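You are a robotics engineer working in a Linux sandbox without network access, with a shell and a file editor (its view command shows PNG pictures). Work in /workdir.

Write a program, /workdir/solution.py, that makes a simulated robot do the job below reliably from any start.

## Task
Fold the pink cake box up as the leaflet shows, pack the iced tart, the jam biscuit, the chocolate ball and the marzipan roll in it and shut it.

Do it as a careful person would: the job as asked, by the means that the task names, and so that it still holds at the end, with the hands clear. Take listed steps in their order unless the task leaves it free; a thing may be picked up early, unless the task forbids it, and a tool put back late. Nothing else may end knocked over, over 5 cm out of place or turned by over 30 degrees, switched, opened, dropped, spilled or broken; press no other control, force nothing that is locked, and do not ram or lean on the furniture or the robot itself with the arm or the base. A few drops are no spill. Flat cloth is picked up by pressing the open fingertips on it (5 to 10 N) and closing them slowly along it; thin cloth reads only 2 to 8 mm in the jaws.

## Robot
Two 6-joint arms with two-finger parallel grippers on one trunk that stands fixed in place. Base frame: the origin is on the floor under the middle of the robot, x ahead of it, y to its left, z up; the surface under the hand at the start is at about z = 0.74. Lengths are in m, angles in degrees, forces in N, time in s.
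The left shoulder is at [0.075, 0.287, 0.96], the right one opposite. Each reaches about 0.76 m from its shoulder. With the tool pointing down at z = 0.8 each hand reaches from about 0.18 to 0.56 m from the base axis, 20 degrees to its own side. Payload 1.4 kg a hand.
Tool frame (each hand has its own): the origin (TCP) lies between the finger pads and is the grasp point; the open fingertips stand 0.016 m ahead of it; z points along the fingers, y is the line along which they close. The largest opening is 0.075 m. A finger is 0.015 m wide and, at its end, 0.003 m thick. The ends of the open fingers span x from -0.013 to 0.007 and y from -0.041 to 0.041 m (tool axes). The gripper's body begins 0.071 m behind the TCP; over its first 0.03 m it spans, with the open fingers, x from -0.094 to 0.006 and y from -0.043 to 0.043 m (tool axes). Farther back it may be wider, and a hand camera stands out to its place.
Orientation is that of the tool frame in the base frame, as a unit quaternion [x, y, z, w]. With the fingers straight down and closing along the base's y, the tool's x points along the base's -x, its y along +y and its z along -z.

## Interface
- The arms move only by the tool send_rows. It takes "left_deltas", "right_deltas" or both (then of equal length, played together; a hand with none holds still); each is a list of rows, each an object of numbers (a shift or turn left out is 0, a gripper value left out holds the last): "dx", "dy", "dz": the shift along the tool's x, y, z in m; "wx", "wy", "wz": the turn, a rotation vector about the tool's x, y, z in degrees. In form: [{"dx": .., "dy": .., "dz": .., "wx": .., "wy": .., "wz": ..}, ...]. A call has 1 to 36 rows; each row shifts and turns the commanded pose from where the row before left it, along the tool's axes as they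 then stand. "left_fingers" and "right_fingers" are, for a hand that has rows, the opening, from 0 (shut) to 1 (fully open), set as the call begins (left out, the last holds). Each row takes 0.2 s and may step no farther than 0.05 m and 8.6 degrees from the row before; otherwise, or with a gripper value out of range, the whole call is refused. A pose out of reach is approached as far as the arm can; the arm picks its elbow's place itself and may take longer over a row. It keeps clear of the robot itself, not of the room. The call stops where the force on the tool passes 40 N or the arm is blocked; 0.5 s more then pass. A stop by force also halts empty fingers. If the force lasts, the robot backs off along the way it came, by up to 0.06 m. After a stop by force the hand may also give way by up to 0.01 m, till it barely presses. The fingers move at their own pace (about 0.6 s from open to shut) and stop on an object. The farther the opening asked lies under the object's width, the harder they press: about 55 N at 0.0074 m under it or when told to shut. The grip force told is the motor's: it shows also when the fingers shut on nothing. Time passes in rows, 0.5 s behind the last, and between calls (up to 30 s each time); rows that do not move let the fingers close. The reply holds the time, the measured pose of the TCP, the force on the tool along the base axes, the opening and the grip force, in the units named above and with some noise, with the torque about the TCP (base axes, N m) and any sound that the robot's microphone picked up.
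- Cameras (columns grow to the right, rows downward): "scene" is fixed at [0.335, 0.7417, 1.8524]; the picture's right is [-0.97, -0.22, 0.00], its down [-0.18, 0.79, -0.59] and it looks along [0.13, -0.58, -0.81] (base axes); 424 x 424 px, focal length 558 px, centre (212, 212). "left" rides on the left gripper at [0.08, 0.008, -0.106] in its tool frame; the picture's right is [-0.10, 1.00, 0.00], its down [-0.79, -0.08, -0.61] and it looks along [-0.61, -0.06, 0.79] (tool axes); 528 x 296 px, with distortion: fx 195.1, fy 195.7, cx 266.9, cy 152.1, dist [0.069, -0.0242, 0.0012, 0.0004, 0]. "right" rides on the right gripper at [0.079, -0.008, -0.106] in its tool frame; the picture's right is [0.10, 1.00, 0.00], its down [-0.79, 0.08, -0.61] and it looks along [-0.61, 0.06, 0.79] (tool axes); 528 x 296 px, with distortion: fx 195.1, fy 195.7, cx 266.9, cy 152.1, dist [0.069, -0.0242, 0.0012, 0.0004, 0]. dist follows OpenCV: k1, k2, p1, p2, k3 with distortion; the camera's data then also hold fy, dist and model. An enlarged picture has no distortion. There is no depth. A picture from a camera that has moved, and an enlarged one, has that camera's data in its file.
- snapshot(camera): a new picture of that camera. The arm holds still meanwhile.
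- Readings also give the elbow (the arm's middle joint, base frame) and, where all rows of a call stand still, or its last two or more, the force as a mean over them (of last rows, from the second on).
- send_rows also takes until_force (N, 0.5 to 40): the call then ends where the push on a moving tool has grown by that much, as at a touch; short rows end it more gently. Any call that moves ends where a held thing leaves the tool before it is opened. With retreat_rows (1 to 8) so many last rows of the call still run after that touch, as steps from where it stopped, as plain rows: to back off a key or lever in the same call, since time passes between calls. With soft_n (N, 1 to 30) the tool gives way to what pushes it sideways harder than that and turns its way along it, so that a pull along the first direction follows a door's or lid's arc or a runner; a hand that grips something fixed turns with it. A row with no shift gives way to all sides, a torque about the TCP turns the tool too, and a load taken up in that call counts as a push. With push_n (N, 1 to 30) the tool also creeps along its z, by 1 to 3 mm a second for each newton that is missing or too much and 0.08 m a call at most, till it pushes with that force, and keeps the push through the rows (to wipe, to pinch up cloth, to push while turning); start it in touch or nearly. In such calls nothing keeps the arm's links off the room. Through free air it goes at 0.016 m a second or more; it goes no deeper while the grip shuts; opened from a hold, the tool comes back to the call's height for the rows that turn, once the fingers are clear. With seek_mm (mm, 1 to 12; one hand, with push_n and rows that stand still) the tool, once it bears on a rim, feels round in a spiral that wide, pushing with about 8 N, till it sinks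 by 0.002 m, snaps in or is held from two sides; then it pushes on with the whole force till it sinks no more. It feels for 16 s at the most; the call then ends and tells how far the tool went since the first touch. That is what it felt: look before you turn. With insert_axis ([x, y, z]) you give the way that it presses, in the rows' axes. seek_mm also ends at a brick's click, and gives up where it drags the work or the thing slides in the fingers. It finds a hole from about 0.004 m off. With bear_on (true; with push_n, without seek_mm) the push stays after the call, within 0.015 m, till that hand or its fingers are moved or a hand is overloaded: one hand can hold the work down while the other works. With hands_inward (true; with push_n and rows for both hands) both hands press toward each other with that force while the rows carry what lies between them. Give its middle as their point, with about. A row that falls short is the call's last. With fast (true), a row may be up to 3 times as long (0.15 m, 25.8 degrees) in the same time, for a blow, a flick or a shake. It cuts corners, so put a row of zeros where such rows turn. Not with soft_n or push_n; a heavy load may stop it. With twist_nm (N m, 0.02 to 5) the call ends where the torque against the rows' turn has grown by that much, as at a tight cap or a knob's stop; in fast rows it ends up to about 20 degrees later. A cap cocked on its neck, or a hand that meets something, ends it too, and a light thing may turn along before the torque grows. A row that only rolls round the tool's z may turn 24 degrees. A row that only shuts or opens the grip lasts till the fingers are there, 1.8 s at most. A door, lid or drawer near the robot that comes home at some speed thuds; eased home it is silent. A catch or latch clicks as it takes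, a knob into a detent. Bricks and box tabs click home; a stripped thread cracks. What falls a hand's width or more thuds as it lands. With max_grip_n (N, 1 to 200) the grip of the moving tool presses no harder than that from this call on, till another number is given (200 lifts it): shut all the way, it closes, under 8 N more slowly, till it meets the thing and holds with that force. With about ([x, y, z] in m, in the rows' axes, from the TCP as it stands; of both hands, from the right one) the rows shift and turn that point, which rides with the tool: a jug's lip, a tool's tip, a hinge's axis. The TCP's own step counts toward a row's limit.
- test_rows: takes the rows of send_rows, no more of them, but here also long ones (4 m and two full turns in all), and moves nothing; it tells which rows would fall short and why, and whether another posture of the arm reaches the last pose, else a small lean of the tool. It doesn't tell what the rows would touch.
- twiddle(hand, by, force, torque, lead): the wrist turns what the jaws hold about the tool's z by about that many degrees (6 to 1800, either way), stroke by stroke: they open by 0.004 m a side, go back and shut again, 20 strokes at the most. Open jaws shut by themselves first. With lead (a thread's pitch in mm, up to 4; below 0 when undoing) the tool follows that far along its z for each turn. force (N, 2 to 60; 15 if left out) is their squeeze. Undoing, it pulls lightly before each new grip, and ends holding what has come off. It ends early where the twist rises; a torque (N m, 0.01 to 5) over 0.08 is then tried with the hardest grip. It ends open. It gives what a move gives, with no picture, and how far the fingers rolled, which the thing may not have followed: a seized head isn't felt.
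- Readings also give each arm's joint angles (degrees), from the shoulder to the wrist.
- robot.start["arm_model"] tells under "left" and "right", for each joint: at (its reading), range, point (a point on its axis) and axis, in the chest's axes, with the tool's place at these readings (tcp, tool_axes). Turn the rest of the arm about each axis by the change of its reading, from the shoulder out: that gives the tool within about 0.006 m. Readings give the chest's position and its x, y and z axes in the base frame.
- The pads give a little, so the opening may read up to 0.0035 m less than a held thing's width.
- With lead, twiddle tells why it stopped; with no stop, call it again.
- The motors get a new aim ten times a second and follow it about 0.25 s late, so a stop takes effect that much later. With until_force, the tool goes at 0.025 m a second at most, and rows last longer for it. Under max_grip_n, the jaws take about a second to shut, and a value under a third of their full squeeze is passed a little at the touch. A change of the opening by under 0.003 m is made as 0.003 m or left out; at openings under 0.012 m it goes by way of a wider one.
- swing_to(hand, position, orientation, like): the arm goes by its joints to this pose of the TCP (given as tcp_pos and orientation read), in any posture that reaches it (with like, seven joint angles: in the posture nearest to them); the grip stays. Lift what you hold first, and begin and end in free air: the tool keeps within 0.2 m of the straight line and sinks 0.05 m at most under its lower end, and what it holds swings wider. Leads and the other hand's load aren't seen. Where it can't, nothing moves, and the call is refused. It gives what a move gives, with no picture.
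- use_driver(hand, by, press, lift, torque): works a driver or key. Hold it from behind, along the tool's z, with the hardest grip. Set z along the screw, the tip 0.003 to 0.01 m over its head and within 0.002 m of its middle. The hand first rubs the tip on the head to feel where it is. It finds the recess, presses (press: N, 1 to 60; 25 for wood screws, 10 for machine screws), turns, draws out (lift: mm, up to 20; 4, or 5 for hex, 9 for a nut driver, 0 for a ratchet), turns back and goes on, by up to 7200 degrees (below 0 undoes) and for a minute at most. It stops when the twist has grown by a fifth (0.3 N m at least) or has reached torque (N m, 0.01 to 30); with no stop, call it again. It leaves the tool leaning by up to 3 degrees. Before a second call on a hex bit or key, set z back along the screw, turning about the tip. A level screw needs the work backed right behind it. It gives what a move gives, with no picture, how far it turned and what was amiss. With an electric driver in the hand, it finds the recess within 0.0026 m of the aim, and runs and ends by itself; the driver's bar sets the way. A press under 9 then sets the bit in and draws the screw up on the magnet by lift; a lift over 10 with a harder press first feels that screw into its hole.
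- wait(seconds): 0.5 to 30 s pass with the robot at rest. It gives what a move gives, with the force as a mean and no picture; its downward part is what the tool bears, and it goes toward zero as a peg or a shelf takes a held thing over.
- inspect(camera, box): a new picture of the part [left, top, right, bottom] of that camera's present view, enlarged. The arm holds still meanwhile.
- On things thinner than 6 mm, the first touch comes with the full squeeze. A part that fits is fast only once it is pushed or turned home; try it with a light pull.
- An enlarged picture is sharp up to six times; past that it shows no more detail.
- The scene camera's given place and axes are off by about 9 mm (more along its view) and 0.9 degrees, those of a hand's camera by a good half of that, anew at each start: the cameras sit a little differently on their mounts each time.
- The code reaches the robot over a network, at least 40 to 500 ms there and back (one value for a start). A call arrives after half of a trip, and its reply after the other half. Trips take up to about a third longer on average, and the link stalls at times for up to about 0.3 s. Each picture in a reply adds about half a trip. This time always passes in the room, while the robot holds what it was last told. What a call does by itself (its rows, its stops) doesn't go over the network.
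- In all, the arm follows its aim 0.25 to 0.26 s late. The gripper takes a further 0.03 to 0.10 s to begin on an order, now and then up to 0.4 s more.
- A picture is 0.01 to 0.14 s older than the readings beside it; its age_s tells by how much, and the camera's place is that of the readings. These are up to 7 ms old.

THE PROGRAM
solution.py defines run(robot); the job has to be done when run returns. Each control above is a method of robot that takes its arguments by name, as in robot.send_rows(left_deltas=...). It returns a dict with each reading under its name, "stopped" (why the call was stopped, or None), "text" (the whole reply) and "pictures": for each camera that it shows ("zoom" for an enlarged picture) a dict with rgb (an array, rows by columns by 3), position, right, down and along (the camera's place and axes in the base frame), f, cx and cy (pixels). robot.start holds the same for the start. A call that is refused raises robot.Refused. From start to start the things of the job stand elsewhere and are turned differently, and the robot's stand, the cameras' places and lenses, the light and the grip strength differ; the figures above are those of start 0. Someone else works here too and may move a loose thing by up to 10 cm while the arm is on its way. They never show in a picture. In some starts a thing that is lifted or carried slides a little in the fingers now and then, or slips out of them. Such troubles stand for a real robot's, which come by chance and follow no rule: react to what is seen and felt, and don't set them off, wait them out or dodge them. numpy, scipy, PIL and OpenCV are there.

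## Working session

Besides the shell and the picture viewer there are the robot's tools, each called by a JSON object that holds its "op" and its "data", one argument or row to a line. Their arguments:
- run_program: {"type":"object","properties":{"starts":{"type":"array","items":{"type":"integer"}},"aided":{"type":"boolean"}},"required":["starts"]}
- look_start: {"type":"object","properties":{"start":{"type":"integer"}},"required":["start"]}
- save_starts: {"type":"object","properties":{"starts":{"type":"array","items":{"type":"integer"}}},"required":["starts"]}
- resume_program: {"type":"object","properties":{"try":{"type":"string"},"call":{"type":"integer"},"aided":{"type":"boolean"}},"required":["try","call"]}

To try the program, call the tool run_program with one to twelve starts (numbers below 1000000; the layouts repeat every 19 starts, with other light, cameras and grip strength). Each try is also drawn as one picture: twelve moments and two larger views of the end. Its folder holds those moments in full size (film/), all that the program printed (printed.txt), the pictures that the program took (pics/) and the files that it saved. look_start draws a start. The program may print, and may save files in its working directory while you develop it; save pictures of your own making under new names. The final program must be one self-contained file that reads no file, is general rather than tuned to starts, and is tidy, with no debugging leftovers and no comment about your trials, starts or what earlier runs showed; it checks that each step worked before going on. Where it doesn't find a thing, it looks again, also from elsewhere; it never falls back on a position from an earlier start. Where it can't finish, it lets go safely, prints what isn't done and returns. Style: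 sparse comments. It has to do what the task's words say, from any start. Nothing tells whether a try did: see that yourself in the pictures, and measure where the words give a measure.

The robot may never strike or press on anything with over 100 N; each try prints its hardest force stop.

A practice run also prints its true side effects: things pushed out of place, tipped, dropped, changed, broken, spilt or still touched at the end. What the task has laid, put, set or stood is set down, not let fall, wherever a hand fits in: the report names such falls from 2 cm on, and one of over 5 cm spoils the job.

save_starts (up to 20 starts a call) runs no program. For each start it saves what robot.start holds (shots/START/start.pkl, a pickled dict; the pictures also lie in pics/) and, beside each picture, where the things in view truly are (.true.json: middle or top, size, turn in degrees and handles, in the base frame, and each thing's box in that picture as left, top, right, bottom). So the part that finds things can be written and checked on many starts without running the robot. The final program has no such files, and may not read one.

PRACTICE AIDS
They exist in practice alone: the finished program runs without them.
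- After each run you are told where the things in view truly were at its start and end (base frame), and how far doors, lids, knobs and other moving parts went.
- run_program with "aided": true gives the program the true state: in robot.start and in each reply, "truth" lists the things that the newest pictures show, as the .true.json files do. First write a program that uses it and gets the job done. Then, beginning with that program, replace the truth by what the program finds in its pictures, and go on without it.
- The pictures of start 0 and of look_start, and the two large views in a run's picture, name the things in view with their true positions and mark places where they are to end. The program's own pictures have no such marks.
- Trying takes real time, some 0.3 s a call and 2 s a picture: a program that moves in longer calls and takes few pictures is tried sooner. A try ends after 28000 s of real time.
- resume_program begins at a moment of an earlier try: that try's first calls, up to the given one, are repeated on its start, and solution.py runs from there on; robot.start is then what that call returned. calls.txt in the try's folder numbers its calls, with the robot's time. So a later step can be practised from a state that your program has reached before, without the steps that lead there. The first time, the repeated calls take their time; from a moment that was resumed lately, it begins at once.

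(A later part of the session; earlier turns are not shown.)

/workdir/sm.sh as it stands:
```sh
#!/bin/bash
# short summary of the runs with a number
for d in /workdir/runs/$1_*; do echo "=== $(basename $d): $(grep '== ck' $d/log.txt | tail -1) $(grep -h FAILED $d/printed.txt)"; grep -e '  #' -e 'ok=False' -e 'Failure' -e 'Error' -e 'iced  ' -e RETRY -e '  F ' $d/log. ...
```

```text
truly, parts that move: pink cake box front wall turns from 90 (shut) to 0 (open) degrees: 0 at the start, 0 to 146.4 on the way, 89.1 at the end; pink cake box left front ear turns from 90 (shut) to 0 (open) degrees: -0 at the start, -11.6 to 148 on the way, 89.5 at the end; pink cake box right front ear turns from 90 (shut) to 0 (open) degrees: -0 at the start, -11.6 to 140.7 on the way, 89.5 at the end; pink cake box left outer wall turns from 90 (shut) to 0 (open) degrees: -0 at the start, -0.1 to 90.5 on the way, 89.5 at the end; pink cake box right outer wall turns from 90 (shut) to 0 (open) degrees: -0 at the start, -0 to 90.4 on the way, 89.5 at the end; pink cake box left wall top turns from 90 (shut) to 0 (open) degrees: 0 at the start, -0.1 to 103.6 on the way, 91.2 at the end; pink cake box right wall top turns from 90 (shut) to 0 (open) degrees: 0 at the start, 0 to 100.3 on the way, 88.2 at the end; pink cake box left inner wall turns from 90 (shut) to 0 (open) degrees: 0 at the start, -0.1 to 106.9 on the way, 88 at the end

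start 4007: the program ran to its end; ended at 811 s after 367 calls; force stops 0; side effects: none; picture: runs/086_start4007/film.png
truly, at the start (base frame, m): pink cake box middle [0.336, 0.229, 0.741], turned -94.0 degrees; iced tart middle [0.392, -0.104, 0.756], turned -33.0 degrees; pink cake box inside top [0.34, 0.228, 0.742], turned -94.0 degrees; jam biscuit middle [0.472, -0.156, 0.756], turned -33.0 degrees; chocolate ball middle [0.327, -0.205, 0.759], turned -33.0 degrees; marzipan roll middle [0.408, -0.257, 0.756], turned -27.0 degrees; cake sheet middle [0.4, -0.181, 0.744], turned -33.0 degrees; pink cake box right outer wall middle [0.327, 0.112, 0.741], turned to -0.0 degrees (shut 90.0, open 0.0); pink cake box right wall top middle [0.325, 0.084, 0.741], turned to 0.0 degrees (shut 90.0, open 0.0); pink cake box right front ear middle [0.245, 0.121, 0.741], turned to -0.0 degrees (shut 90.0, open 0.0); pink cake box right inner wall middle [0.323, 0.056, 0.741], turned to 0.0 degrees (shut 90.0, open 0.0); pink cake box right back ear middle [0.41, 0.109, 0.741], turned to 0.0 degrees (shut 90.0, open 0.0); pink cake box front wall middle [0.252, 0.235, 0.741], turned to 0.0 degrees (shut 90.0, open 0.0); pink cake box back wall middle [0.421, 0.222, 0.741], turned to -0.0 degrees (shut 90.0, open 0.0); pink cake box right lid wing middle [0.498, 0.114, 0.741], turned to 0.0 degrees (shut 90.0, open 0.0); pink cake box left outer wall middle [0.345, 0.345, 0.741], turned to -0.0 degrees (shut 90.0, open 0.0)
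truly, at the end (base frame, m): pink cake box middle [0.369, 0.234, 0.741], turned -85.0 degrees; iced tart middle [0.392, -0.104, 0.756], turned -33.0 degrees; pink cake box inside top [0.373, 0.235, 0.742], turned -85.0 degrees; jam biscuit middle [0.472, -0.156, 0.756], turned -33.0 degrees; chocolate ball middle [0.327, -0.205, 0.759], turned -33.0 degrees; marzipan roll middle [0.408, -0.257, 0.756], turned -27.0 degrees; pink cake box left lid wing middle [0.455, 0.338, 0.844], turned to 49.2 degrees (shut 90.0, open 0.0); pink cake box left inner wall middle [0.353, 0.407, 0.742], turned to 0.3 degrees (shut 90.0, open 0.0); pink cake box left front ear middle [0.327, 0.321, 0.767], turned to 86.2 degrees (shut 90.0, open 0.0); pink cake box left wall top middle [0.355, 0.379, 0.742], turned to 0.2 degrees (shut 90.0, open 0.0); pink cake box left outer wall middle [0.358, 0.351, 0.741], turned to 0.9 degrees (shut 90.0, open 0.0); cake sheet middle [0.4, -0.181, 0.744], turned -33.0 degrees; pink cake box left back ear middle [0.395, 0.327, 0.767], turned to 86.8 degrees (shut 90.0, open 0.0); pink cake box front wall middle [0.31, 0.229, 0.767], turned to 87.4 degrees (shut 90.0, open 0.0); pink cake box lid middle [0.472, 0.244, 0.831], turned to -45.0 degrees (shut 90.0, open 0.0); pink cake box back wall middle [0.429, 0.24, 0.767], turned to 87.1 degrees (shut 90.0, open 0.0)
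truly, parts that move: pink cake box right outer wall turns from 90 (shut) to 0 (open) degrees: -0 at the start, -0 to 90.5 on the way, 89.5 at the end; pink cake box right wall top turns from 90 (shut) to 0 (open) degrees: 0 at the start, -0.6 to 97.9 on the way, 91.9 at the end; pink cake box right front ear turns from 90 (shut) to 0 (open) degrees: -0 at the start, -9.8 to 142.2 on the way, 89.5 at the end; pink cake box right inner wall turns from 90 (shut) to 0 (open) degrees: 0 at the start, -0.6 to 105 on the way, 87.9 at the end; pink cake box right back ear turns from 90 (shut) to 0 (open) degrees: 0 at the start, -3.2 to 146.7 on the way, 89.5 at the end; pink cake box front wall turns from 90 (shut) to 0 (open) degrees: 0 at the start, 0 to 145.5 on the way, 87.4 at the end; pink cake box back wall turns from 90 (shut) to 0 (open) degrees: -0 at the start, -0.1 to 139 on the way, 87.1 at the end; pink cake box right lid wing turns from 90 (shut) to 0 (open) degrees: 0 at the start, 0 to 0.3 on the way, 0.2 at the end
Once more, as the left side does not come off the table.
Once more, as the right hand does not get to the box.
FAILED in fold_left_side

start 5025: the program ran to its end; ended at 1007 s after 606 calls; force stops 1, the hardest at 40 N; side effects: none; picture: runs/086_start5025/film.png
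truly, at the start (base frame, m): pink cake box middle [0.344, 0.248, 0.741], turned -80.0 degrees; iced tart middle [0.216, -0.127, 0.756], turned 2.0 degrees; pink cake box inside top [0.348, 0.248, 0.742], turned -80.0 degrees; jam biscuit middle [0.312, -0.123, 0.756], turned 2.0 degrees; chocolate ball middle [0.221, -0.247, 0.759], turned 2.0 degrees; marzipan roll middle [0.317, -0.243, 0.756], turned 8.0 degrees; pink cake box right front ear middle [0.281, 0.121, 0.741], turned to -0.0 degrees (shut 90.0, open 0.0); pink cake box right outer wall middle [0.363, 0.132, 0.741], turned to -0.0 degrees (shut 90.0, open 0.0); pink cake box right wall top middle [0.368, 0.104, 0.741], turned to 0.0 degrees (shut 90.0, open 0.0); pink cake box right inner wall middle [0.373, 0.077, 0.741], turned to 0.0 degrees (shut 90.0, open 0.0); pink cake box front wall middle [0.261, 0.234, 0.741], turned to 0.0 degrees (shut 90.0, open 0.0); cake sheet middle [0.266, -0.185, 0.744], turned 2.0 degrees; pink cake box right back ear middle [0.445, 0.149, 0.741], turned to 0.0 degrees (shut 90.0, open 0.0); pink cake box back wall middle [0.427, 0.262, 0.741], turned to -0.0 degrees (shut 90.0, open 0.0); pink cake box left front ear middle [0.243, 0.346, 0.741], turned to -0.0 degrees (shut 90.0, open 0.0); pink cake box right lid wing middle [0.529, 0.176, 0.741], turned to 0.0 degrees (shut 90.0, open 0.0)
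truly, at the end (base frame, m): cake sheet middle [0.27, -0.183, 0.744], turned 2.0 degrees; pink cake box left wall top middle [0.397, 0.226, 0.793], turned to 90.9 degrees (shut 90.0, open 0.0); pink cake box left outer wall middle [0.396, 0.228, 0.767], turned to 89.5 degrees (shut 90.0, open 0.0); pink cake box left lid wing middle [0.398, 0.22, 0.772], turned to 88.8 degrees (shut 90.0, open 0.0); pink cake box left inner wall middle [0.398, 0.223, 0.767], turned to 88.3 degrees (shut 90.0, open 0.0); pink cake box lid middle [0.436, 0.146, 0.791], turned to 90.6 degrees (shut 90.0, open 0.0); pink cake box tuck flap middle [0.386, 0.121, 0.766], turned to 90.4 degrees (shut 90.0, open 0.0); pink cake box front wall middle [0.384, 0.12, 0.767], turned to 89.0 degrees (shut 90.0, open 0.0); pink cake box right wall top middle [0.476, 0.067, 0.793], turned to 88.1 degrees (shut 90.0, open 0.0)
truly, parts that move: pink cake box right front ear turns from 90 (shut) to 0 (open) degrees: -0 at the start, -9.1 to 139.8 on the way, 89.5 at the end; pink cake box right outer wall turns from 90 (shut) to 0 (open) degrees: -0 at the start, -0 to 90.4 on the way, 89.5 at the end; pink cake box right wall top turns from 90 (shut) to 0 (open) degrees: 0 at the start, -0.5 to 91.9 on the way, 88.1 at the end; pink cake box right inner wall turns from 90 (shut) to 0 (open) degrees: 0 at the start, -0.5 to 103.1 on the way, 91.1 at the end; pink cake box front wall turns from 90 (shut) to 0 (open) degrees: 0 at the start, 0 to 145.1 on the way, 89 at the end; pink cake box right back ear turns from 90 (shut) to 0 (open) degrees: 0 at the start, -5 to 146.1 on the way, 89.5 at the end; pink cake box back wall turns from 90 (shut) to 0 (open) degrees: -0 at the start, -0.2 to 140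 on the way, 91.5 at the end; pink cake box left front ear turns from 90 (shut) to 0 (open) degrees: -0 at the start, -9.1 to 146.4 on the way, 89.5 at the end

start 6031: the program ran to its end; ended at 1128 s after 592 calls; force stops 0; side effects: none; picture: runs/086_start6031/film.png
truly, at the start (base frame, m): pink cake box middle [0.335, 0.27, 0.741], turned -84.0 degrees; iced tart middle [0.466, -0.228, 0.756], turned -125.0 degrees; pink cake box inside top [0.339, 0.27, 0.742], turned -84.0 degrees; jam biscuit middle [0.41, -0.306, 0.756], turned -125.0 degrees; chocolate ball middle [0.368, -0.158, 0.759], turned -125.0 degrees; marzipan roll middle [0.312, -0.237, 0.756], turned -119.0 degrees; pink cake box right wall top middle [0.352, 0.125, 0.741], turned to 0.0 degrees (shut 90.0, open 0.0); pink cake box right front ear middle [0.266, 0.147, 0.741], turned to -0.0 degrees (shut 90.0, open 0.0); pink cake box right outer wall middle [0.348, 0.153, 0.741], turned to -0.0 degrees (shut 90.0, open 0.0); pink cake box right inner wall middle [0.355, 0.098, 0.741], turned to 0.0 degrees (shut 90.0, open 0.0); pink cake box right back ear middle [0.431, 0.166, 0.741], turned to 0.0 degrees (shut 90.0, open 0.0); pink cake box front wall middle [0.252, 0.26, 0.741], turned to 0.0 degrees (shut 90.0, open 0.0); pink cake box back wall middle [0.419, 0.279, 0.741], turned to -0.0 degrees (shut 90.0, open 0.0); pink cake box right lid wing middle [0.516, 0.188, 0.741], turned to 0.0 degrees (shut 90.0, open 0.0); pink cake box lid middle [0.502, 0.288, 0.741], turned to 0.0 degrees (shut 90.0, open 0.0); pink cake box left front ear middle [0.24, 0.374, 0.741], turned to -0.0 degrees (shut 90.0, open 0.0)
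truly, at the end (base frame, m): cake sheet middle [0.389, -0.232, 0.744], turned -125.0 degrees; pink cake box left wall top middle [0.387, 0.214, 0.793], turned to 90.7 degrees (shut 90.0, open 0.0); pink cake box left outer wall middle [0.386, 0.216, 0.767], turned to 89.5 degrees (shut 90.0, open 0.0); pink cake box left inner wall middle [0.388, 0.211, 0.767], turned to 88.5 degrees (shut 90.0, open 0.0); pink cake box left lid wing middle [0.388, 0.208, 0.772], turned to 88.8 degrees (shut 90.0, open 0.0); pink cake box lid middle [0.423, 0.133, 0.791], turned to 90.6 degrees (shut 90.0, open 0.0); pink cake box tuck flap middle [0.373, 0.11, 0.766], turned to 92.7 degrees (shut 90.0, open 0.0); pink cake box front wall middle [0.37, 0.109, 0.767], turned to 89.1 degrees (shut 90.0, open 0.0); pink cake box right wall top middle [0.46, 0.052, 0.793], turned to 89.5 degrees (shut 90.0, open 0.0); pink cake box right outer wall middle [0.461, 0.05, 0.767], turned to 89.5 degrees (shut 90.0, open 0.0); pink cake box right lid wing middle [0.456, 0.057, 0.772], turned to 88.8 degrees (shut 90.0, open 0.0); pink cake box right inner wall middle [0.459, 0.055, 0.768], turned to 89.7 degrees (shut 90.0, open 0.0)
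truly, parts that move: pink cake box right wall top turns from 90 (shut) to 0 (open) degrees: 0 at the start, -0.6 to 102.4 on the way, 89.5 at the end; pink cake box right front ear turns from 90 (shut) to 0 (open) degrees: -0 at the start, -1.1 to 143.6 on the way, 89.5 at the end; pink cake box right outer wall turns from 90 (shut) to 0 (open) degrees: -0 at the start, -0 to 90.4 on the way, 89.5 at the end; pink cake box right inner wall turns from 90 (shut) to 0 (open) degrees: 0 at the start, -0.5 to 107.8 on the way, 89.7 at the end; pink cake box right back ear turns from 90 (shut) to 0 (open) degrees: 0 at the start, -0.1 to 148 on the way, 89.5 at the end; pink cake box front wall turns from 90 (shut) to 0 (open) degrees: 0 at the start, 0 to 145.1 on the way, 89.1 at the end; pink cake box back wall turns from 90 (shut) to 0 (open) degrees: -0 at the start, -0.2 to 136.6 on the way, 91.5 at the end; pink cake box right lid wing turns from 90 (shut) to 0 (open) degrees: 0 at the start, 0 to 150.1 on the way, 88.8 at the end

start 7040: the program ran to its end; ended at 1105 s after 596 calls; force stops 0; side effects: none; picture: runs/086_start7040/film.png
truly, at the start (base frame, m): pink cake box middle [0.304, 0.107, 0.741], turned -93.0 degrees; iced tart middle [0.414, -0.267, 0.756], turned 144.0 degrees; pink cake box inside top [0.308, 0.107, 0.742], turned -93.0 degrees; jam biscuit middle [0.336, -0.211, 0.756], turned 144.0 degrees; chocolate ball middle [0.484, -0.17, 0.759], turned 144.0 degrees; marzipan roll middle [0.406, -0.114, 0.756], turned 150.0 degrees; cake sheet middle [0.41, -0.191, 0.744], turned 144.0 degrees; pink cake box right front ear middle [0.216, -0.002, 0.741], turned to -0.0 degrees (shut 90.0, open 0.0);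 pink cake box right outer wall middle [0.298, -0.009, 0.741], turned to -0.0 degrees (shut 90.0, open 0.0); pink cake box right wall top middle [0.297, -0.038, 0.741], turned to 0.0 degrees (shut 90.0, open 0.0); pink cake box front wall middle [0.22, 0.112, 0.741], turned to 0.0 degrees (shut 90.0, open 0.0); pink cake box right inner wall middle [0.296, -0.066, 0.741], turned to 0.0 degrees (shut 90.0, open 0.0); pink cake box right back ear middle [0.381, -0.01, 0.741], turned to 0.0 degrees (shut 90.0, open 0.0); pink cake box back wall middle [0.388, 0.103, 0.741], turned to -0.0 degrees (shut 90.0, open 0.0); pink cake box left front ear middle [0.227, 0.225, 0.741], turned to -0.0 degrees (shut 90.0, open 0.0); pink cake box left outer wall middle [0.31, 0.224, 0.741], turned to -0.0 degrees (shut 90.0, open 0.0)
truly, at the end (base frame, m): cake sheet middle [0.41, -0.191, 0.744], turned 144.0 degrees; pink cake box left wall top middle [0.363, 0.228, 0.793], turned to 88.6 degrees (shut 90.0, open 0.0); pink cake box left outer wall middle [0.362, 0.23, 0.767], turned to 89.5 degrees (shut 90.0, open 0.0); pink cake box left lid wing middle [0.364, 0.222, 0.771], turned to 88.8 degrees (shut 90.0, open 0.0); pink cake box lid middle [0.402, 0.148, 0.791], turned to 90.8 degrees (shut 90.0, open 0.0); pink cake box tuck flap middle [0.354, 0.124, 0.766], turned to 95.9 degrees (shut 90.0, open 0.0); pink cake box front wall middle [0.35, 0.122, 0.767], turned to 89.1 degrees (shut 90.0, open 0.0); pink cake box right wall top middle [0.442, 0.069, 0.793], turned to 90.1 degrees (shut 90.0, open 0.0); pink cake box right outer wall middle [0.443, 0.067, 0.767], turned to 89.5 degrees (shut 90.0, open 0.0); pink cake box right lid wing middle [0.438, 0.074,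 0.771], turned to 90.7 degrees (shut 90.0, open 0.0)
truly, parts that move: pink cake box right front ear turns from 90 (shut) to 0 (open) degrees: -0 at the start, -10.6 to 145.1 on the way, 89.5 at the end; pink cake box right outer wall turns from 90 (shut) to 0 (open) degrees: -0 at the start, -0 to 90.5 on the way, 89.5 at the end; pink cake box right wall top turns from 90 (shut) to 0 (open) degrees: 0 at the start, 0 to 103.3 on the way, 90.1 at the end; pink cake box front wall turns from 90 (shut) to 0 (open) degrees: 0 at the start, 0 to 145.9 on the way, 89.1 at the end; pink cake box right inner wall turns from 90 (shut) to 0 (open) degrees: 0 at the start, 0 to 109.2 on the way, 89.1 at the end; pink cake box right back ear turns from 90 (shut) to 0 (open) degrees: 0 at the start, -4.4 to 151.2 on the way, 89.5 at the end; pink cake box back wall turns from 90 (shut) to 0 (open) degrees: -0 at the start, -0.2 to 139.6 on the way, 91.5 at the end; pink cake box left front ear turns from 90 (shut) to 0 (open) degrees: -0 at the start, -10.6 to 148.2 on the way, 89.5 at the end

start 8010: the program ran to its end; ended at 1300 s after 630 calls; force stops 0; side effects: none; picture: runs/086_start8010/film.png
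truly, at the start (base frame, m): pink cake box middle [0.336, 0.183, 0.741], turned -122.0 degrees; iced tart middle [0.547, -0.304, 0.756], turned -168.0 degrees; pink cake box inside top [0.339, 0.181, 0.742], turned -122.0 degrees; jam biscuit middle [0.453, -0.323, 0.756], turned -168.0 degrees; chocolate ball middle [0.522, -0.186, 0.759], turned -168.0 degrees; marzipan roll middle [0.428, -0.206, 0.756], turned -162.0 degrees; pink cake box right outer wall middle [0.274, 0.084, 0.741], turned to -0.0 degrees (shut 90.0, open 0.0); pink cake box right wall top middle [0.259, 0.06, 0.741], turned to 0.0 degrees (shut 90.0, open 0.0); pink cake box right inner wall middle [0.244, 0.036, 0.741], turned to 0.0 degrees (shut 90.0, open 0.0); pink cake box right front ear middle [0.205, 0.13, 0.741], turned to -0.0 degrees (shut 90.0, open 0.0); pink cake box right back ear middle [0.346, 0.042, 0.741], turned to 0.0 degrees (shut 90.0, open 0.0); pink cake box front wall middle [0.264, 0.228, 0.741], turned to 0.0 degrees (shut 90.0, open 0.0); pink cake box back wall middle [0.407, 0.138, 0.741], turned to -0.0 degrees (shut 90.0, open 0.0); cake sheet middle [0.487, -0.255, 0.744], turned -168.0 degrees; pink cake box right lid wing middle [0.426, 0.007, 0.741], turned to 0.0 degrees (shut 90.0, open 0.0); pink cake box lid middle [0.478, 0.094, 0.741], turned to -0.0 degrees (shut 90.0, open 0.0)
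truly, at the end (base frame, m): cake sheet middle [0.488, -0.254, 0.744], turned -168.0 degrees; pink cake box left wall top middle [0.378, 0.22, 0.793], turned to 89.6 degrees (shut 90.0, open 0.0); pink cake box left outer wall middle [0.377, 0.222, 0.767], turned to 89.5 degrees (shut 90.0, open 0.0); pink cake box left inner wall middle [0.38, 0.217, 0.768], turned to 89.6 degrees (shut 90.0, open 0.0); pink cake box lid middle [0.418, 0.141, 0.791], turned to 90.7 degrees (shut 90.0, open 0.0); pink cake box tuck flap middle [0.369, 0.116, 0.766], turned to 93.2 degrees (shut 90.0, open 0.0); pink cake box front wall middle [0.366, 0.114, 0.767], turned to 89.1 degrees (shut 90.0, open 0.0); pink cake box right wall top middle [0.458, 0.061, 0.793], turned to 89.1 degrees (shut 90.0, open 0.0); pink cake box right outer wall middle [0.459, 0.059, 0.767], turned to 89.5 degrees (shut 90.0, open 0.0); pink cake box right lid wing middle [0.454, 0.066, 0.772], turned to 89.0 degrees (shut 90.0, open 0.0); pink cake box right inner wall middle [0.457, 0.064, 0.768], turned to 90.2 degrees (shut 90.0, open 0.0)
truly, parts that move: pink cake box right outer wall turns from 90 (shut) to 0 (open) degrees: -0 at the start, -0 to 90.5 on the way, 89.5 at the end; pink cake box right wall top turns from 90 (shut) to 0 (open) degrees: 0 at the start, 0 to 103.3 on the way, 89.1 at the end; pink cake box right inner wall turns from 90 (shut) to 0 (open) degrees: 0 at the start, 0 to 107.1 on the way, 90.2 at the end; pink cake box right front ear turns from 90 (shut) to 0 (open) degrees: -0 at the start, -10.3 to 146.1 on the way, 89.5 at the end; pink cake box right back ear turns from 90 (shut) to 0 (open) degrees: 0 at the start, -0.1 to 144.2 on the way, 89.5 at the end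; pink cake box front wall turns from 90 (shut) to 0 (open) degrees: 0 at the start, 0 to 145.8 on the way, 89.1 at the end; pink cake box back wall turns from 90 (shut) to 0 (open) degrees: -0 at the start, -0.2 to 136.6 on the way, 91.5 at the end; pink cake box right lid wing turns from 90 (shut) to 0 (open) degrees: 0 at the start, 0 to 150.4 on the way, 89 at the end

start 9018: the program ran to its end; ended at 1018 s after 617 calls; force stops 0; side effects: none; picture: runs/086_start9018/film.png
truly, at the start (base frame, m): pink cake box middle [0.324, 0.172, 0.741], turned -120.0 degrees; iced tart middle [0.492, -0.21, 0.757], turned 155.0 degrees; pink cake box inside top [0.328, 0.17, 0.742], turned -120.0 degrees; jam biscuit middle [0.405, -0.17, 0.757], turned 155.0 degrees; chocolate ball middle [0.542, -0.101, 0.76], turned 155.0 degrees; marzipan roll middle [0.455, -0.061, 0.758], turned 161.0 degrees; pink cake box right outer wall middle [0.266, 0.07, 0.741], turned to 0.0 degrees (shut 90.0, open 0.0); pink cake box back wall middle [0.398, 0.129, 0.741], turned to 0.0 degrees (shut 90.0, open 0.0); pink cake box front wall middle [0.251, 0.214, 0.741], turned to 0.0 degrees (shut 90.0, open 0.0); pink cake box right wall top middle [0.252, 0.046, 0.741], turned to 0.0 degrees (shut 90.0, open 0.0); pink cake box right back ear middle [0.339, 0.031, 0.741], turned to 0.0 degrees (shut 90.0, open 0.0); pink cake box right inner wall middle [0.238, 0.022, 0.741], turned to 0.0 degrees (shut 90.0, open 0.0); pink cake box left outer wall middle [0.383, 0.273, 0.741], turned to -0.0 degrees (shut 90.0, open 0.0); pink cake box lid middle [0.47, 0.088, 0.741], turned to -0.1 degrees (shut 90.0, open 0.0); pink cake box right lid wing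 middle [0.421, -0.001, 0.741], turned to -0.1 degrees (shut 90.0, open 0.0); pink cake box left back ear middle [0.453, 0.229, 0.741], turned to -0.0 degrees (shut 90.0, open 0.0)
truly, at the end (base frame, m): pink cake box left wall top middle [0.393, 0.212, 0.793], turned to 86.2 degrees (shut 90.0, open 0.0); pink cake box left outer wall middle [0.392, 0.214, 0.767], turned to 89.5 degrees (shut 90.0, open 0.0); cake sheet middle [0.474, -0.134, 0.744], turned 155.0 degrees; pink cake box lid middle [0.433, 0.133, 0.791], turned to 90.6 degrees (shut 90.0, open 0.0); pink cake box tuck flap middle [0.384, 0.108, 0.766], turned to 92.8 degrees (shut 90.0, open 0.0); pink cake box front wall middle [0.381, 0.106, 0.767], turned to 89.1 degrees (shut 90.0, open 0.0); pink cake box right wall top middle [0.474, 0.054, 0.793], turned to 88.5 degrees (shut 90.0, open 0.0); pink cake box right outer wall middle [0.475, 0.052, 0.767], turned to 89.5 degrees (shut 90.0, open 0.0); pink cake box right lid wing middle [0.47, 0.058, 0.772], turned to 88.8 degrees (shut 90.0, open 0.0); pink cake box right inner wall middle [0.473, 0.057, 0.768], turned to 90.7 degrees (shut 90.0, open 0.0)
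truly, parts that move: pink cake box right outer wall turns from 90 (shut) to 0 (open) degrees: 0 at the start, 0 to 90.5 on the way, 89.5 at the end; pink cake box back wall turns from 90 (shut) to 0 (open) degrees: 0 at the start, -0.2 to 141.5 on the way, 91.5 at the end; pink cake box front wall turns from 90 (shut) to 0 (open) degrees: 0 at the start, 0 to 145.3 on the way, 89.1 at the end; pink cake box right wall top turns from 90 (shut) to 0 (open) degrees: 0 at the start, 0 to 100.7 on the way, 88.5 at the end; pink cake box right back ear turns from 90 (shut) to 0 (open) degrees: 0 at the start, -7.9 to 150.1 on the way, 89.5 at the end; pink cake box right inner wall turns from 90 (shut) to 0 (open) degrees: 0 at the start, 0 to 103.3 on the way, 90.7 at the end; pink cake box left outer wall turns from 90 (shut) to 0 (open) degrees: -0 at the start, -0.3 to 89.9 on the way, 89.5 at the end; pink cake box lid turns from 90 (shut) to 0 (open) degrees: -0.1 at the start, -76.9 to 90.7 on the way, 90.6 at the end

start 10027: the program ran to its end; ended at 1160 s after 580 calls; force stops 1, the hardest at 40 N; side effects: none; picture: runs/086_start10027/film.png
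truly, at the start (base frame, m): pink cake box middle [0.372, 0.25, 0.741], turned -90.0 degrees; iced tart middle [0.373, -0.064, 0.756], turned 8.0 degrees; pink cake box inside top [0.376, 0.25, 0.742], turned -90.0 degrees; jam biscuit middle [0.468, -0.05, 0.756], turned 8.0 degrees; chocolate ball middle [0.391, -0.183, 0.759], turned 8.0 degrees; marzipan roll middle [0.486, -0.169, 0.756], turned 14.0 degrees; pink cake box right outer wall middle [0.372, 0.133, 0.741], turned to -0.0 degrees (shut 90.0, open 0.0); pink cake box right front ear middle [0.289, 0.136, 0.741], turned to -0.0 degrees (shut 90.0, open 0.0); pink cake box front wall middle [0.288, 0.25, 0.741], turned to 0.0 degrees (shut 90.0, open 0.0); pink cake box right wall top middle [0.372, 0.105, 0.741], turned to 0.0 degrees (shut 90.0, open 0.0); cake sheet middle [0.429, -0.116, 0.744], turned 8.0 degrees; pink cake box right inner wall middle [0.372, 0.077, 0.741], turned to 0.0 degrees (shut 90.0, open 0.0); pink cake box right back ear middle [0.455, 0.136, 0.741], turned to 0.0 degrees (shut 90.0, open 0.0); pink cake box back wall middle [0.456, 0.25, 0.741], turned to -0.0 degrees (shut 90.0, open 0.0); pink cake box left outer wall middle [0.371, 0.367, 0.741], turned to -0.0 degrees (shut 90.0, open 0.0); pink cake box left front ear middle [0.288, 0.364, 0.741], turned to -0.0 degrees (shut 90.0, open 0.0)
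truly, at the end (base frame, m): cake sheet middle [0.4, -0.133, 0.744], turned 19.0 degrees; pink cake box left wall top middle [0.384, 0.206, 0.793], turned to 90.3 degrees (shut 90.0, open 0.0); pink cake box left outer wall middle [0.383, 0.208, 0.767], turned to 89.5 degrees (shut 90.0, open 0.0); pink cake box left lid wing middle [0.385, 0.2, 0.771], turned to 88.8 degrees (shut 90.0, open 0.0); pink cake box lid middle [0.42, 0.125, 0.791], turned to 90.7 degrees (shut 90.0, open 0.0); pink cake box tuck flap middle [0.371, 0.103, 0.766], turned to 95.5 degrees (shut 90.0, open 0.0); pink cake box front wall middle [0.366, 0.101, 0.767], turned to 89.1 degrees (shut 90.0, open 0.0); pink cake box right wall top middle [0.456, 0.044, 0.793], turned to 88.2 degrees (shut 90.0, open 0.0); pink cake box right outer wall middle [0.457, 0.042, 0.767], turned to 89.5 degrees (shut 90.0, open 0.0); pink cake box right inner wall middle [0.455, 0.046, 0.768], turned to 91.0 degrees (shut 90.0, open 0.0); pink cake box right lid wing middle [0.451, 0.051, 0.772], turned to 96.0 degrees (shut 90.0, open 0.0)
truly, parts that move: pink cake box right outer wall turns from 90 (shut) to 0 (open) degrees: -0 at the start, -0 to 90.5 on the way, 89.5 at the end; pink cake box right front ear turns from 90 (shut) to 0 (open) degrees: -0 at the start, -9.7 to 146.1 on the way, 89.5 at the end; pink cake box front wall turns from 90 (shut) to 0 (open) degrees: 0 at the start, 0 to 145.4 on the way, 89.1 at the end; pink cake box right wall top turns from 90 (shut) to 0 (open) degrees: 0 at the start, -0.6 to 101.5 on the way, 88.2 at the end; pink cake box right inner wall turns from 90 (shut) to 0 (open) degrees: 0 at the start, -0.5 to 103.7 on the way, 91 at the end; pink cake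 box right back ear turns from 90 (shut) to 0 (open) degrees: 0 at the start, -3.4 to 145.6 on the way, 89.5 at the end; pink cake box back wall turns from 90 (shut) to 0 (open) degrees: -0 at the start, -0.1 to 139.1 on the way, 91.5 at the end; pink cake box left outer wall turns from 90 (shut) to 0 (open) degrees: -0 at the start, -0.2 to 90.5 on the way, 89.5 at the end

start 11036: the program ran to its end; ended at 678 s after 392 calls; force stops 0; side effects: none; picture: runs/086_start11036/film.png
truly, at the start (base frame, m): pink cake box middle [0.458, 0.169, 0.741], turned -88.0 degrees; iced tart middle [0.51, -0.221, 0.756], turned 95.0 degrees; pink cake box inside top [0.462, 0.169, 0.742], turned -88.0 degrees; jam biscuit middle [0.501, -0.125, 0.756], turned 95.0 degrees; chocolate ball middle [0.629, -0.209, 0.759], turned 95.0 degrees; marzipan roll middle [0.62, -0.114, 0.756], turned 101.0 degrees; pink cake box front wall middle [0.374, 0.167, 0.741], turned to 0.0 degrees (shut 90.0, open 0.0); pink cake box right front ear middle [0.378, 0.053, 0.741], turned to -0.0 degrees (shut 90.0, open 0.0); pink cake box left front ear middle [0.372, 0.281, 0.741], turned to -0.0 degrees (shut 90.0, open 0.0); pink cake box right outer wall middle [0.461, 0.052, 0.741], turned to -0.0 degrees (shut 90.0, open 0.0); pink cake box right wall top middle [0.462, 0.024, 0.741], turned to 0.0 degrees (shut 90.0, open 0.0); pink cake box right inner wall middle [0.463, -0.004, 0.741], turned to 0.0 degrees (shut 90.0, open 0.0); pink cake box left outer wall middle [0.455, 0.286, 0.741], turned to -0.0 degrees (shut 90.0, open 0.0); pink cake box left wall top middle [0.454, 0.314, 0.741], turned to 0.0 degrees (shut 90.0, open 0.0); pink cake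 box back wall middle [0.543, 0.171, 0.741], turned to -0.0 degrees (shut 90.0, open 0.0); pink cake box right back ear middle [0.544, 0.057, 0.741], turned to 0.0 degrees (shut 90.0, open 0.0)
truly, at the end (base frame, m): pink cake box middle [0.398, 0.238, 0.741], turned -94.0 degrees; iced tart middle [0.51, -0.221, 0.756], turned 95.0 degrees; pink cake box inside top [0.402, 0.237, 0.742], turned -94.0 degrees; jam biscuit middle [0.501, -0.125, 0.756], turned 95.0 degrees; chocolate ball middle [0.629, -0.209, 0.759], turned 95.0 degrees; marzipan roll middle [0.62, -0.114, 0.756], turned 101.0 degrees; pink cake box left front ear middle [0.369, 0.328, 0.767], turned to 89.2 degrees (shut 90.0, open 0.0); pink cake box left inner wall middle [0.409, 0.41, 0.741], turned to -0.0 degrees (shut 90.0, open 0.0); pink cake box left wall top middle [0.407, 0.383, 0.741], turned to -0.0 degrees (shut 90.0, open 0.0); pink cake box left outer wall middle [0.405, 0.354, 0.741], turned to 0.1 degrees (shut 90.0, open 0.0); pink cake box left back ear middle [0.445, 0.327, 0.772], turned to 81.3 degrees (shut 90.0, open 0.0); pink cake box left lid wing middle [0.523, 0.328, 0.831], turned to 35.6 degrees (shut 90.0, open 0.0); pink cake box front wall middle [0.337, 0.241, 0.767], turned to 85.9 degrees (shut 90.0, open 0.0); pink cake box back wall middle [0.464, 0.233, 0.766], turned to 73.1 degrees (shut 90.0, open 0.0); pink cake box lid middle [0.52, 0.23, 0.821], turned to -41.7 degrees (shut 90.0, open 0.0); pink cake box right front ear middle [0.357, 0.149, 0.767], turned to 85.0 degrees (shut 90.0, open 0.0)
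truly, parts that move: pink cake box front wall turns from 90 (shut) to 0 (open) degrees: 0 at the start, 0 to 144.5 on the way, 85.9 at the end; pink cake box right front ear turns from 90 (shut) to 0 (open) degrees: -0 at the start, -7.8 to 144.5 on the way, 85 at the end; pink cake box left front ear turns from 90 (shut) to 0 (open) degrees: -0 at the start, -7.8 to 152.2 on the way, 89.2 at the end; pink cake box right outer wall turns from 90 (shut) to 0 (open) degrees: -0 at the start, -0.2 to 87.4 on the way, 15 at the end; pink cake box right wall top turns from 90 (shut) to 0 (open) degrees: 0 at the start, 0 to 105.4 on the way, 59.9 at the end; pink cake box right inner wall turns from 90 (shut) to 0 (open) degrees: 0 at the start, 0 to 15.9 on the way, 5.2 at the end; pink cake box left outer wall turns from 90 (shut) to 0 (open) degrees: -0 at the start, -0 to 0.7 on the way, 0.1 at the end; pink cake box left wall top turns from 90 (shut) to 0 (open) degrees: 0 at the start, 0 to 0.1 on the way, -0 at the end
Once more, as the right tabs do not click.
Once more, as the box does not look as it should.
FAILED in fold_right_side

start 12049: the program ran to its end; ended at 322 s after 194 calls; force stops 1, the hardest at 40 N; side effects: none; picture: runs/086_start12049/film.png
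truly, at the start (base frame, m): pink cake box middle [0.323, 0.16, 0.741], turned -58.0 degrees; iced tart middle [0.476, -0.259, 0.756], turned 148.0 degrees; pink cake box inside top [0.326, 0.162, 0.742], turned -58.0 degrees; jam biscuit middle [0.394, -0.209, 0.756], turned 148.0 degrees; chocolate ball middle [0.539, -0.158, 0.759], turned 148.0 degrees; marzipan roll middle [0.458, -0.107, 0.756], turned 154.0 degrees; pink cake box front wall middle [0.251, 0.116, 0.741], turned to 0.0 degrees (shut 90.0, open 0.0); pink cake box right outer wall middle [0.384, 0.061, 0.741], turned to -0.0 degrees (shut 90.0, open 0.0); pink cake box right front ear middle [0.312, 0.02, 0.741], turned to -0.0 degrees (shut 90.0, open 0.0); pink cake box back wall middle [0.395, 0.205, 0.741], turned to -0.0 degrees (shut 90.0, open 0.0); pink cake box right wall top middle [0.399, 0.036, 0.741], turned to 0.0 degrees (shut 90.0, open 0.0); cake sheet middle [0.467, -0.183, 0.744], turned 148.0 degrees; pink cake box left outer wall middle [0.261, 0.26, 0.741], turned to -0.0 degrees (shut 90.0, open 0.0); pink cake box right back ear middle [0.453, 0.107, 0.741], turned to 0.0 degrees (shut 90.0, open 0.0); pink cake box left front ear middle [0.192, 0.214, 0.741], turned to -0.0 degrees (shut 90.0, open 0.0); pink cake box right inner wall middle [0.414, 0.013, 0.741], turned to 0.0 degrees (shut 90.0, open 0.0)
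truly, at the end (base frame, m): pink cake box middle [0.401, 0.122, 0.741], turned -9.0 degrees; iced tart middle [0.476, -0.26, 0.756], turned 148.0 degrees; pink cake box inside top [0.401, 0.126, 0.742], turned -9.0 degrees; jam biscuit middle [0.394, -0.209, 0.756], turned 148.0 degrees; chocolate ball middle [0.539, -0.158, 0.759], turned 148.0 degrees; marzipan roll middle [0.458, -0.107, 0.756], turned 154.0 degrees; pink cake box tuck flap middle [0.433, 0.336, 0.845], turned to 1.2 degrees (shut 90.0, open 0.0); pink cake box left lid wing middle [0.326, 0.281, 0.809], turned to 35.7 degrees (shut 90.0, open 0.0); pink cake box lid middle [0.423, 0.271, 0.799], turned to 6.3 degrees (shut 90.0, open 0.0); cake sheet middle [0.467, -0.183, 0.744], turned 148.0 degrees; pink cake box left back ear middle [0.3, 0.218, 0.753], turned to 0.7 degrees (shut 90.0, open 0.0); pink cake box right lid wing middle [0.524, 0.258, 0.8], turned to 0.3 degrees (shut 90.0, open 0.0); pink cake box back wall middle [0.413, 0.202, 0.754], turned to 28.7 degrees (shut 90.0, open 0.0); pink cake box left wall top middle [0.257, 0.143, 0.741], turned to 0.2 degrees (shut 90.0, open 0.0); pink cake box left inner wall middle [0.23, 0.148, 0.741], turned to 0.1 degrees (shut 90.0, open 0.0); pink cake box left outer wall middle [0.285, 0.139, 0.741], turned to -0.0 degrees (shut 90.0, open 0.0)
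truly, parts that move: pink cake box front wall turns from 90 (shut) to 0 (open) degrees: 0 at the start, 0 to 144.7 on the way, 83.3 at the end; pink cake box right outer wall turns from 90 (shut) to 0 (open) degrees: -0 at the start, -0.1 to 1.8 on the way, 0.8 at the end; pink cake box right front ear turns from 90 (shut) to 0 (open) degrees: -0 at the start, -8.2 to 4.4 on the way, 1.2 at the end; pink cake box back wall turns from 90 (shut) to 0 (open) degrees: -0 at the start, -0.2 to 37.6 on the way, 28.7 at the end; pink cake box right wall top turns from 90 (shut) to 0 (open) degrees: 0 at the start, -0.1 to 1.5 on the way, 1.3 at the end; pink cake box left outer wall turns from 90 (shut) to 0 (open) degrees: -0 at the start, -0 to 1 on the way, -0 at the end; pink cake box right back ear turns from 90 (shut) to 0 (open) degrees: 0 at the start, 0 to 0.5 on the way, 0.4 at the end; pink cake box left front ear turns from 90 (shut) to 0 (open) degrees: -0 at the start, -8.2 to -0 on the way, -1.1 at the end
Once more, as the back does not stay folded.
Once more, as the right hand does not get to the box.
FAILED in fold_back
```

```bash
cd /workdir; ./sm.sh 086 170 12
```

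```text
=== 086_start10027: == ck shut call 574 t 1142.6 
  # 274 ['stopped in row 4 (right hand): the held thing left the tool; the commanded pose is now the measured one'] 'stopped in row 4 (right hand): the held thing left th
  # 280 ['stopped in row 2 (right hand): the force on the tool passed its limit at 40 N (the readings are from after the stop); the commanded pose is now the measured one
   iced  [ 26.9 -34.1  13. ] t0 jam b [-18.5  25.2  13. ] t0 choco [34.5 44.1 16. ] t0 marzi [-25.7 -40.7  13. ] t0
 tuck=96(95) rw=96(89) | [420 125  24]  [413 132  26]
=== 086_start1007: == ck shut call 580 t 1030.4 
  # 286 ['stopped in row 4 (right hand): the held thing left the tool; the commanded pose is now the measured one'] 'stopped in row 4 (right hand): the held thing left th
  # 334 ['stopped in row 3 (left hand): the held thing left the tool; the commanded pose is now the measured one'] 'stopped in row 3 (left hand): the held thing left the 
   iced  [ 30.3 -32.9  13. ] t0 jam b [-15.7  25.6  13. ] t0 choco [33.7 44.7 16. ] t0 marzi [-24.7 -37.7  13. ] t0
 tuck=94(95) | [421 134  26]  [415 135  27]
=== 086_start11036: == ck fold_left_ears call 197 t 333.3 FAILED in fold_right_side
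  look#353 r ok=False shift 0 n84 sp0.120 bare0.05 su4 0.9s ro=14(47) rt=47(31)
RETRY 353 Failure('the box does not look as it should') ['fold_right_side', 'raise_side', 'confirm']
  look#384 r ok=False shift 0 n97 sp0.147 bare0.04 su3 1.1s lbe=81(88) ro=14(47) rt=60(31)
RETRY 384 Failure('the box does not look as it should') ['fold_right_side', 'raise_side', 'confirm']
core.Failure: the box does not look as it should
=== 086_start12049: == ck fold_front call 87 t 131.2 FAILED in fold_back
  # 107 ['stopped in row 1 (left hand): the force on the tool passed its limit at 40 N (the readings are from after the stop); the commanded pose is now the measured one'
  # 127 ['stopped in row 27 (left hand): the held thing left the tool; the commanded pose is now the measured one'] 'stopped in row 27 (left hand): the held thing left th
RETRY 136 Failure('the back does not stay folded') ['fold_back', 'check_fold']
  # 148 ['right hand out of reach, approached as far as the arm can: row 14 (row 14: the arm would meet the other arm; short by 0.009 m and 1.0 degrees)']
  # 150 ['right hand out of reach, approached as far as the arm can: row 1 (row 1: the arm would meet the other arm; short by 0.023 m and 3.0 degrees)']
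  # 152 ['right hand out of reach, approached as far as the arm can: row 1 (row 1: the arm would meet the other arm; short by 0.025 m and 3.0 degrees)']
  # 154 ['right hand out of reach, approached as far as the arm can: row 1 (row 1: the arm would meet the other arm; short by 0.026 m and 3.0 degrees)']
RETRY 155 Failure('the right hand does not get to the box') ['fold_back', 'pin', 'hover']
  # 165 ['right hand out of reach, approached as far as the arm can: row 14 (row 14: the arm would meet the other arm; short by 0.011 m and 2.0 degrees)']
  # 167 ['right hand out of reach, approached as far as the arm can: row 1 (row 1: the arm would meet the other arm; short by 0.02 m and 2.0 degrees)']
  # 168 ['right hand out of reach, approached as far as the arm can: row 1 (row 1: the arm would meet the other arm; short by 0.018 m and 0.0 degrees)']
  # 169 ['right hand out of reach, approached as far as the arm can: row 1 (row 1: the arm would meet the other arm; short by 0.005 m and 0.0 degrees)']
=== 086_start2019: == ck shut call 551 t 889.1 
  # 301 ['stopped in row 3 (left hand): the held thing left the tool; the commanded pose is now the measured one'] 'stopped in row 3 (left hand): the held thing left the 
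   iced  [ 27.1 -34.8  13. ] t0 jam b [-15.5  25.4  13. ] t0 choco [36.  42.9 16. ] t0 marzi [-26.  -36.9  13. ] t0
 tuck=94(95) | [408 144  29]  [415 135  28]
=== 086_start3039: == ck shut call 651 t 1091.8 
  # 39 ['stopped in row 1 (left hand): the force on the tool passed its limit at 40 N (the readings are from after the stop); the commanded pose is now the measured one']
  # 169 ['stopped in row 10 (right hand): the arm was blocked (hand on something outside); the commanded pose is now the measured one'] 'stopped in row 10 (right hand): t
RETRY 216 Failure('the left hand does not get to the box') ['fold_left_ears', 'fold_ear', '<genexpr>', 'sweep_ear', 'hover']
  # 401 ['stopped in row 4 (left hand): the held thing left the tool; the commanded pose is now the measured one'] 'stopped in row 4 (left hand): the held thing left the 
   iced  [ 29.5 -36.7  13. ] t0 jam b [-13.3  24.9  13. ] t0 choco [36.  42.9 16. ] t0 marzi [-26.3 -40.4  14. ] t18
 tuck=95(95) | [425 132  26]  [413 135  26]
=== 086_start4007: == ck fold_right_side call 270 t 592.8 FAILED in fold_left_side
  # 58 ["left hand out of reach, approached as far as the arm can: row 9 (row 9: the arm would meet the robot's body; short by 0.006 m and 1.0 degrees)"]
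  # 60 ["left hand out of reach, approached as far as the arm can: row 1 (row 1: the arm would meet the robot's body; short by 0.014 m and 0.0 degrees)"]
RETRY 325 Failure('the left side does not come off the table') ['fold_left_side', 'raise_side', 'lift_side']
  # 337 ['right hand out of reach, approached as far as the arm can: row 14 (row 14: the arm would meet the other arm; short by 0.027 m and 1.0 degrees)']
  # 339 ['right hand out of reach, approached as far as the arm can: row 1 (row 1: the arm would meet the other arm; short by 0.031 m and 3.0 degrees)']
  # 341 ['right hand out of reach, approached as far as the arm can: row 1 (row 1: the arm would meet the other arm; short by 0.029 m and 3.0 degrees)']
  # 343 ['right hand out of reach, approached as far as the arm can: row 1 (row 1: the arm would meet the other arm; short by 0.029 m and 3.0 degrees)']
RETRY 344 Failure('the right hand does not get to the box') ['fold_left_side', 'grip_wall', 'hover']
  # 354 ['right hand out of reach, approached as far as the arm can: row 13 (row 13: the arm would meet the other arm; short by 0.003 m and 0.0 degrees)']
  # 356 ['right hand out of reach, approached as far as the arm can: row 1 (row 1: the arm would meet the other arm; short by 0.028 m and 1.0 degrees)']
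  # 358 ['right hand out of reach, approached as far as the arm can: row 1 (row 1: the arm would meet the other arm; short by 0.027 m and 1.0 degrees)']
  # 360 ['right hand out of reach, approached as far as the arm can: row 1 (row 1: the arm would meet the other arm; short by 0.027 m and 1.0 degrees)']
=== 086_start5025: == ck shut call 600 t 993.4 
  # 26 ['stopped in row 3 (left hand): the force on the tool passed its limit at 40 N (the readings are from after the stop); the commanded pose is now the measured one']
  # 276 ['stopped in row 3 (right hand): the held thing left the tool; the commanded pose is now the measured one'] 'stopped in row 3 (right hand): the held thing left th
  # 313 ['stopped in row 3 (left hand): the held thing left the tool; the commanded pose is now the measured one'] 'stopped in row 3 (left hand): the held thing left the 
  # 325 ['stopped in row 5 (left hand): the held thing left the tool; the commanded pose is now the measured one'] 'stopped in row 5 (left hand): the held thing left the 
  # 361 ["right hand out of reach, approached as far as the arm can: row 6 (row 6: the arm would meet the robot's body; short by 0.007 m and 0.0 degrees)"]
  # 362 ["right hand out of reach, approached as far as the arm can: row 1 (row 1: the arm would meet the robot's body; short by 0.004 m and 1.0 degrees)"]
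  # 363 ["right hand out of reach, approached as far as the arm can: row 1 (row 1: the arm would meet the robot's body; short by 0.005 m and 0.0 degrees)"]
   iced  [ 30.6 -33.8  13. ] t0 jam b [-20.5  25.6  13. ] t0 choco [33.2 42.6 16. ] t0 marzi [-23.8 -43.7  13. ] t0
 tuck=90(95) | [437 147  26]  [428 138  25]
=== 086_start6031: == ck shut call 586 t 1112.0 
   iced  [ 26.3 -34.9  13. ] t0 jam b [-16.3  24.8  13. ] t0 choco [33.9 43.3 16. ] t0 marzi [-24.5 -39.1  13. ] t0
 tuck=93(95) | [423 133  24]  [418 134  25]
=== 086_start7040: == ck shut call 590 t 1089.5 
  # 302 ['stopped in row 4 (right hand): the held thing left the tool; the commanded pose is now the measured one'] 'stopped in row 4 (right hand): the held thing left th
   iced  [ 29.2 -33.6  13. ] t0 jam b [-19.9  24.5  13. ] t0 choco [29.  42.3 16. ] t0 marzi [-24.8 -40.5  13. ] t0
 tuck=96(95) | [402 148  27]  [411 135  24]
=== 086_start8010: == ck shut call 624 t 1283.0 
  # 358 ['stopped in row 3 (left hand): the held thing left the tool; the commanded pose is now the measured one'] 'stopped in row 3 (left hand): the held thing left the 
  # 445 ['stopped in row 3 (right hand): the held thing left the tool; the commanded pose is now the measured one'] 'stopped in row 3 (right hand): the held thing left th
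   iced  [ 25.6 -33.6  13. ] t0 jam b [-17.5  24.5  13. ] t0 choco [29.5 44.3 16. ] t0 marzi [-22.9 -39.4  13. ] t0
 tuck=93(95) | [418 141  27]  [417 135  25]
=== 086_start9018: == ck shut call 611 t 1004.1 
  # 461 ['stopped in row 7 (right hand): the held thing left the tool; the commanded pose is now the measured one'] 'stopped in row 7 (right hand): the held thing left th
   iced  [ 25.7 -35.7  13. ] t0 jam b [-21.1  23.4  13. ] t0 choco [31.1 42.9 16. ] t0 marzi [-25.3 -43.5  14. ] t19
 tuck=93(95) lt=86(91) li=93(91) | [434 133  27]  [424 138  28]
```

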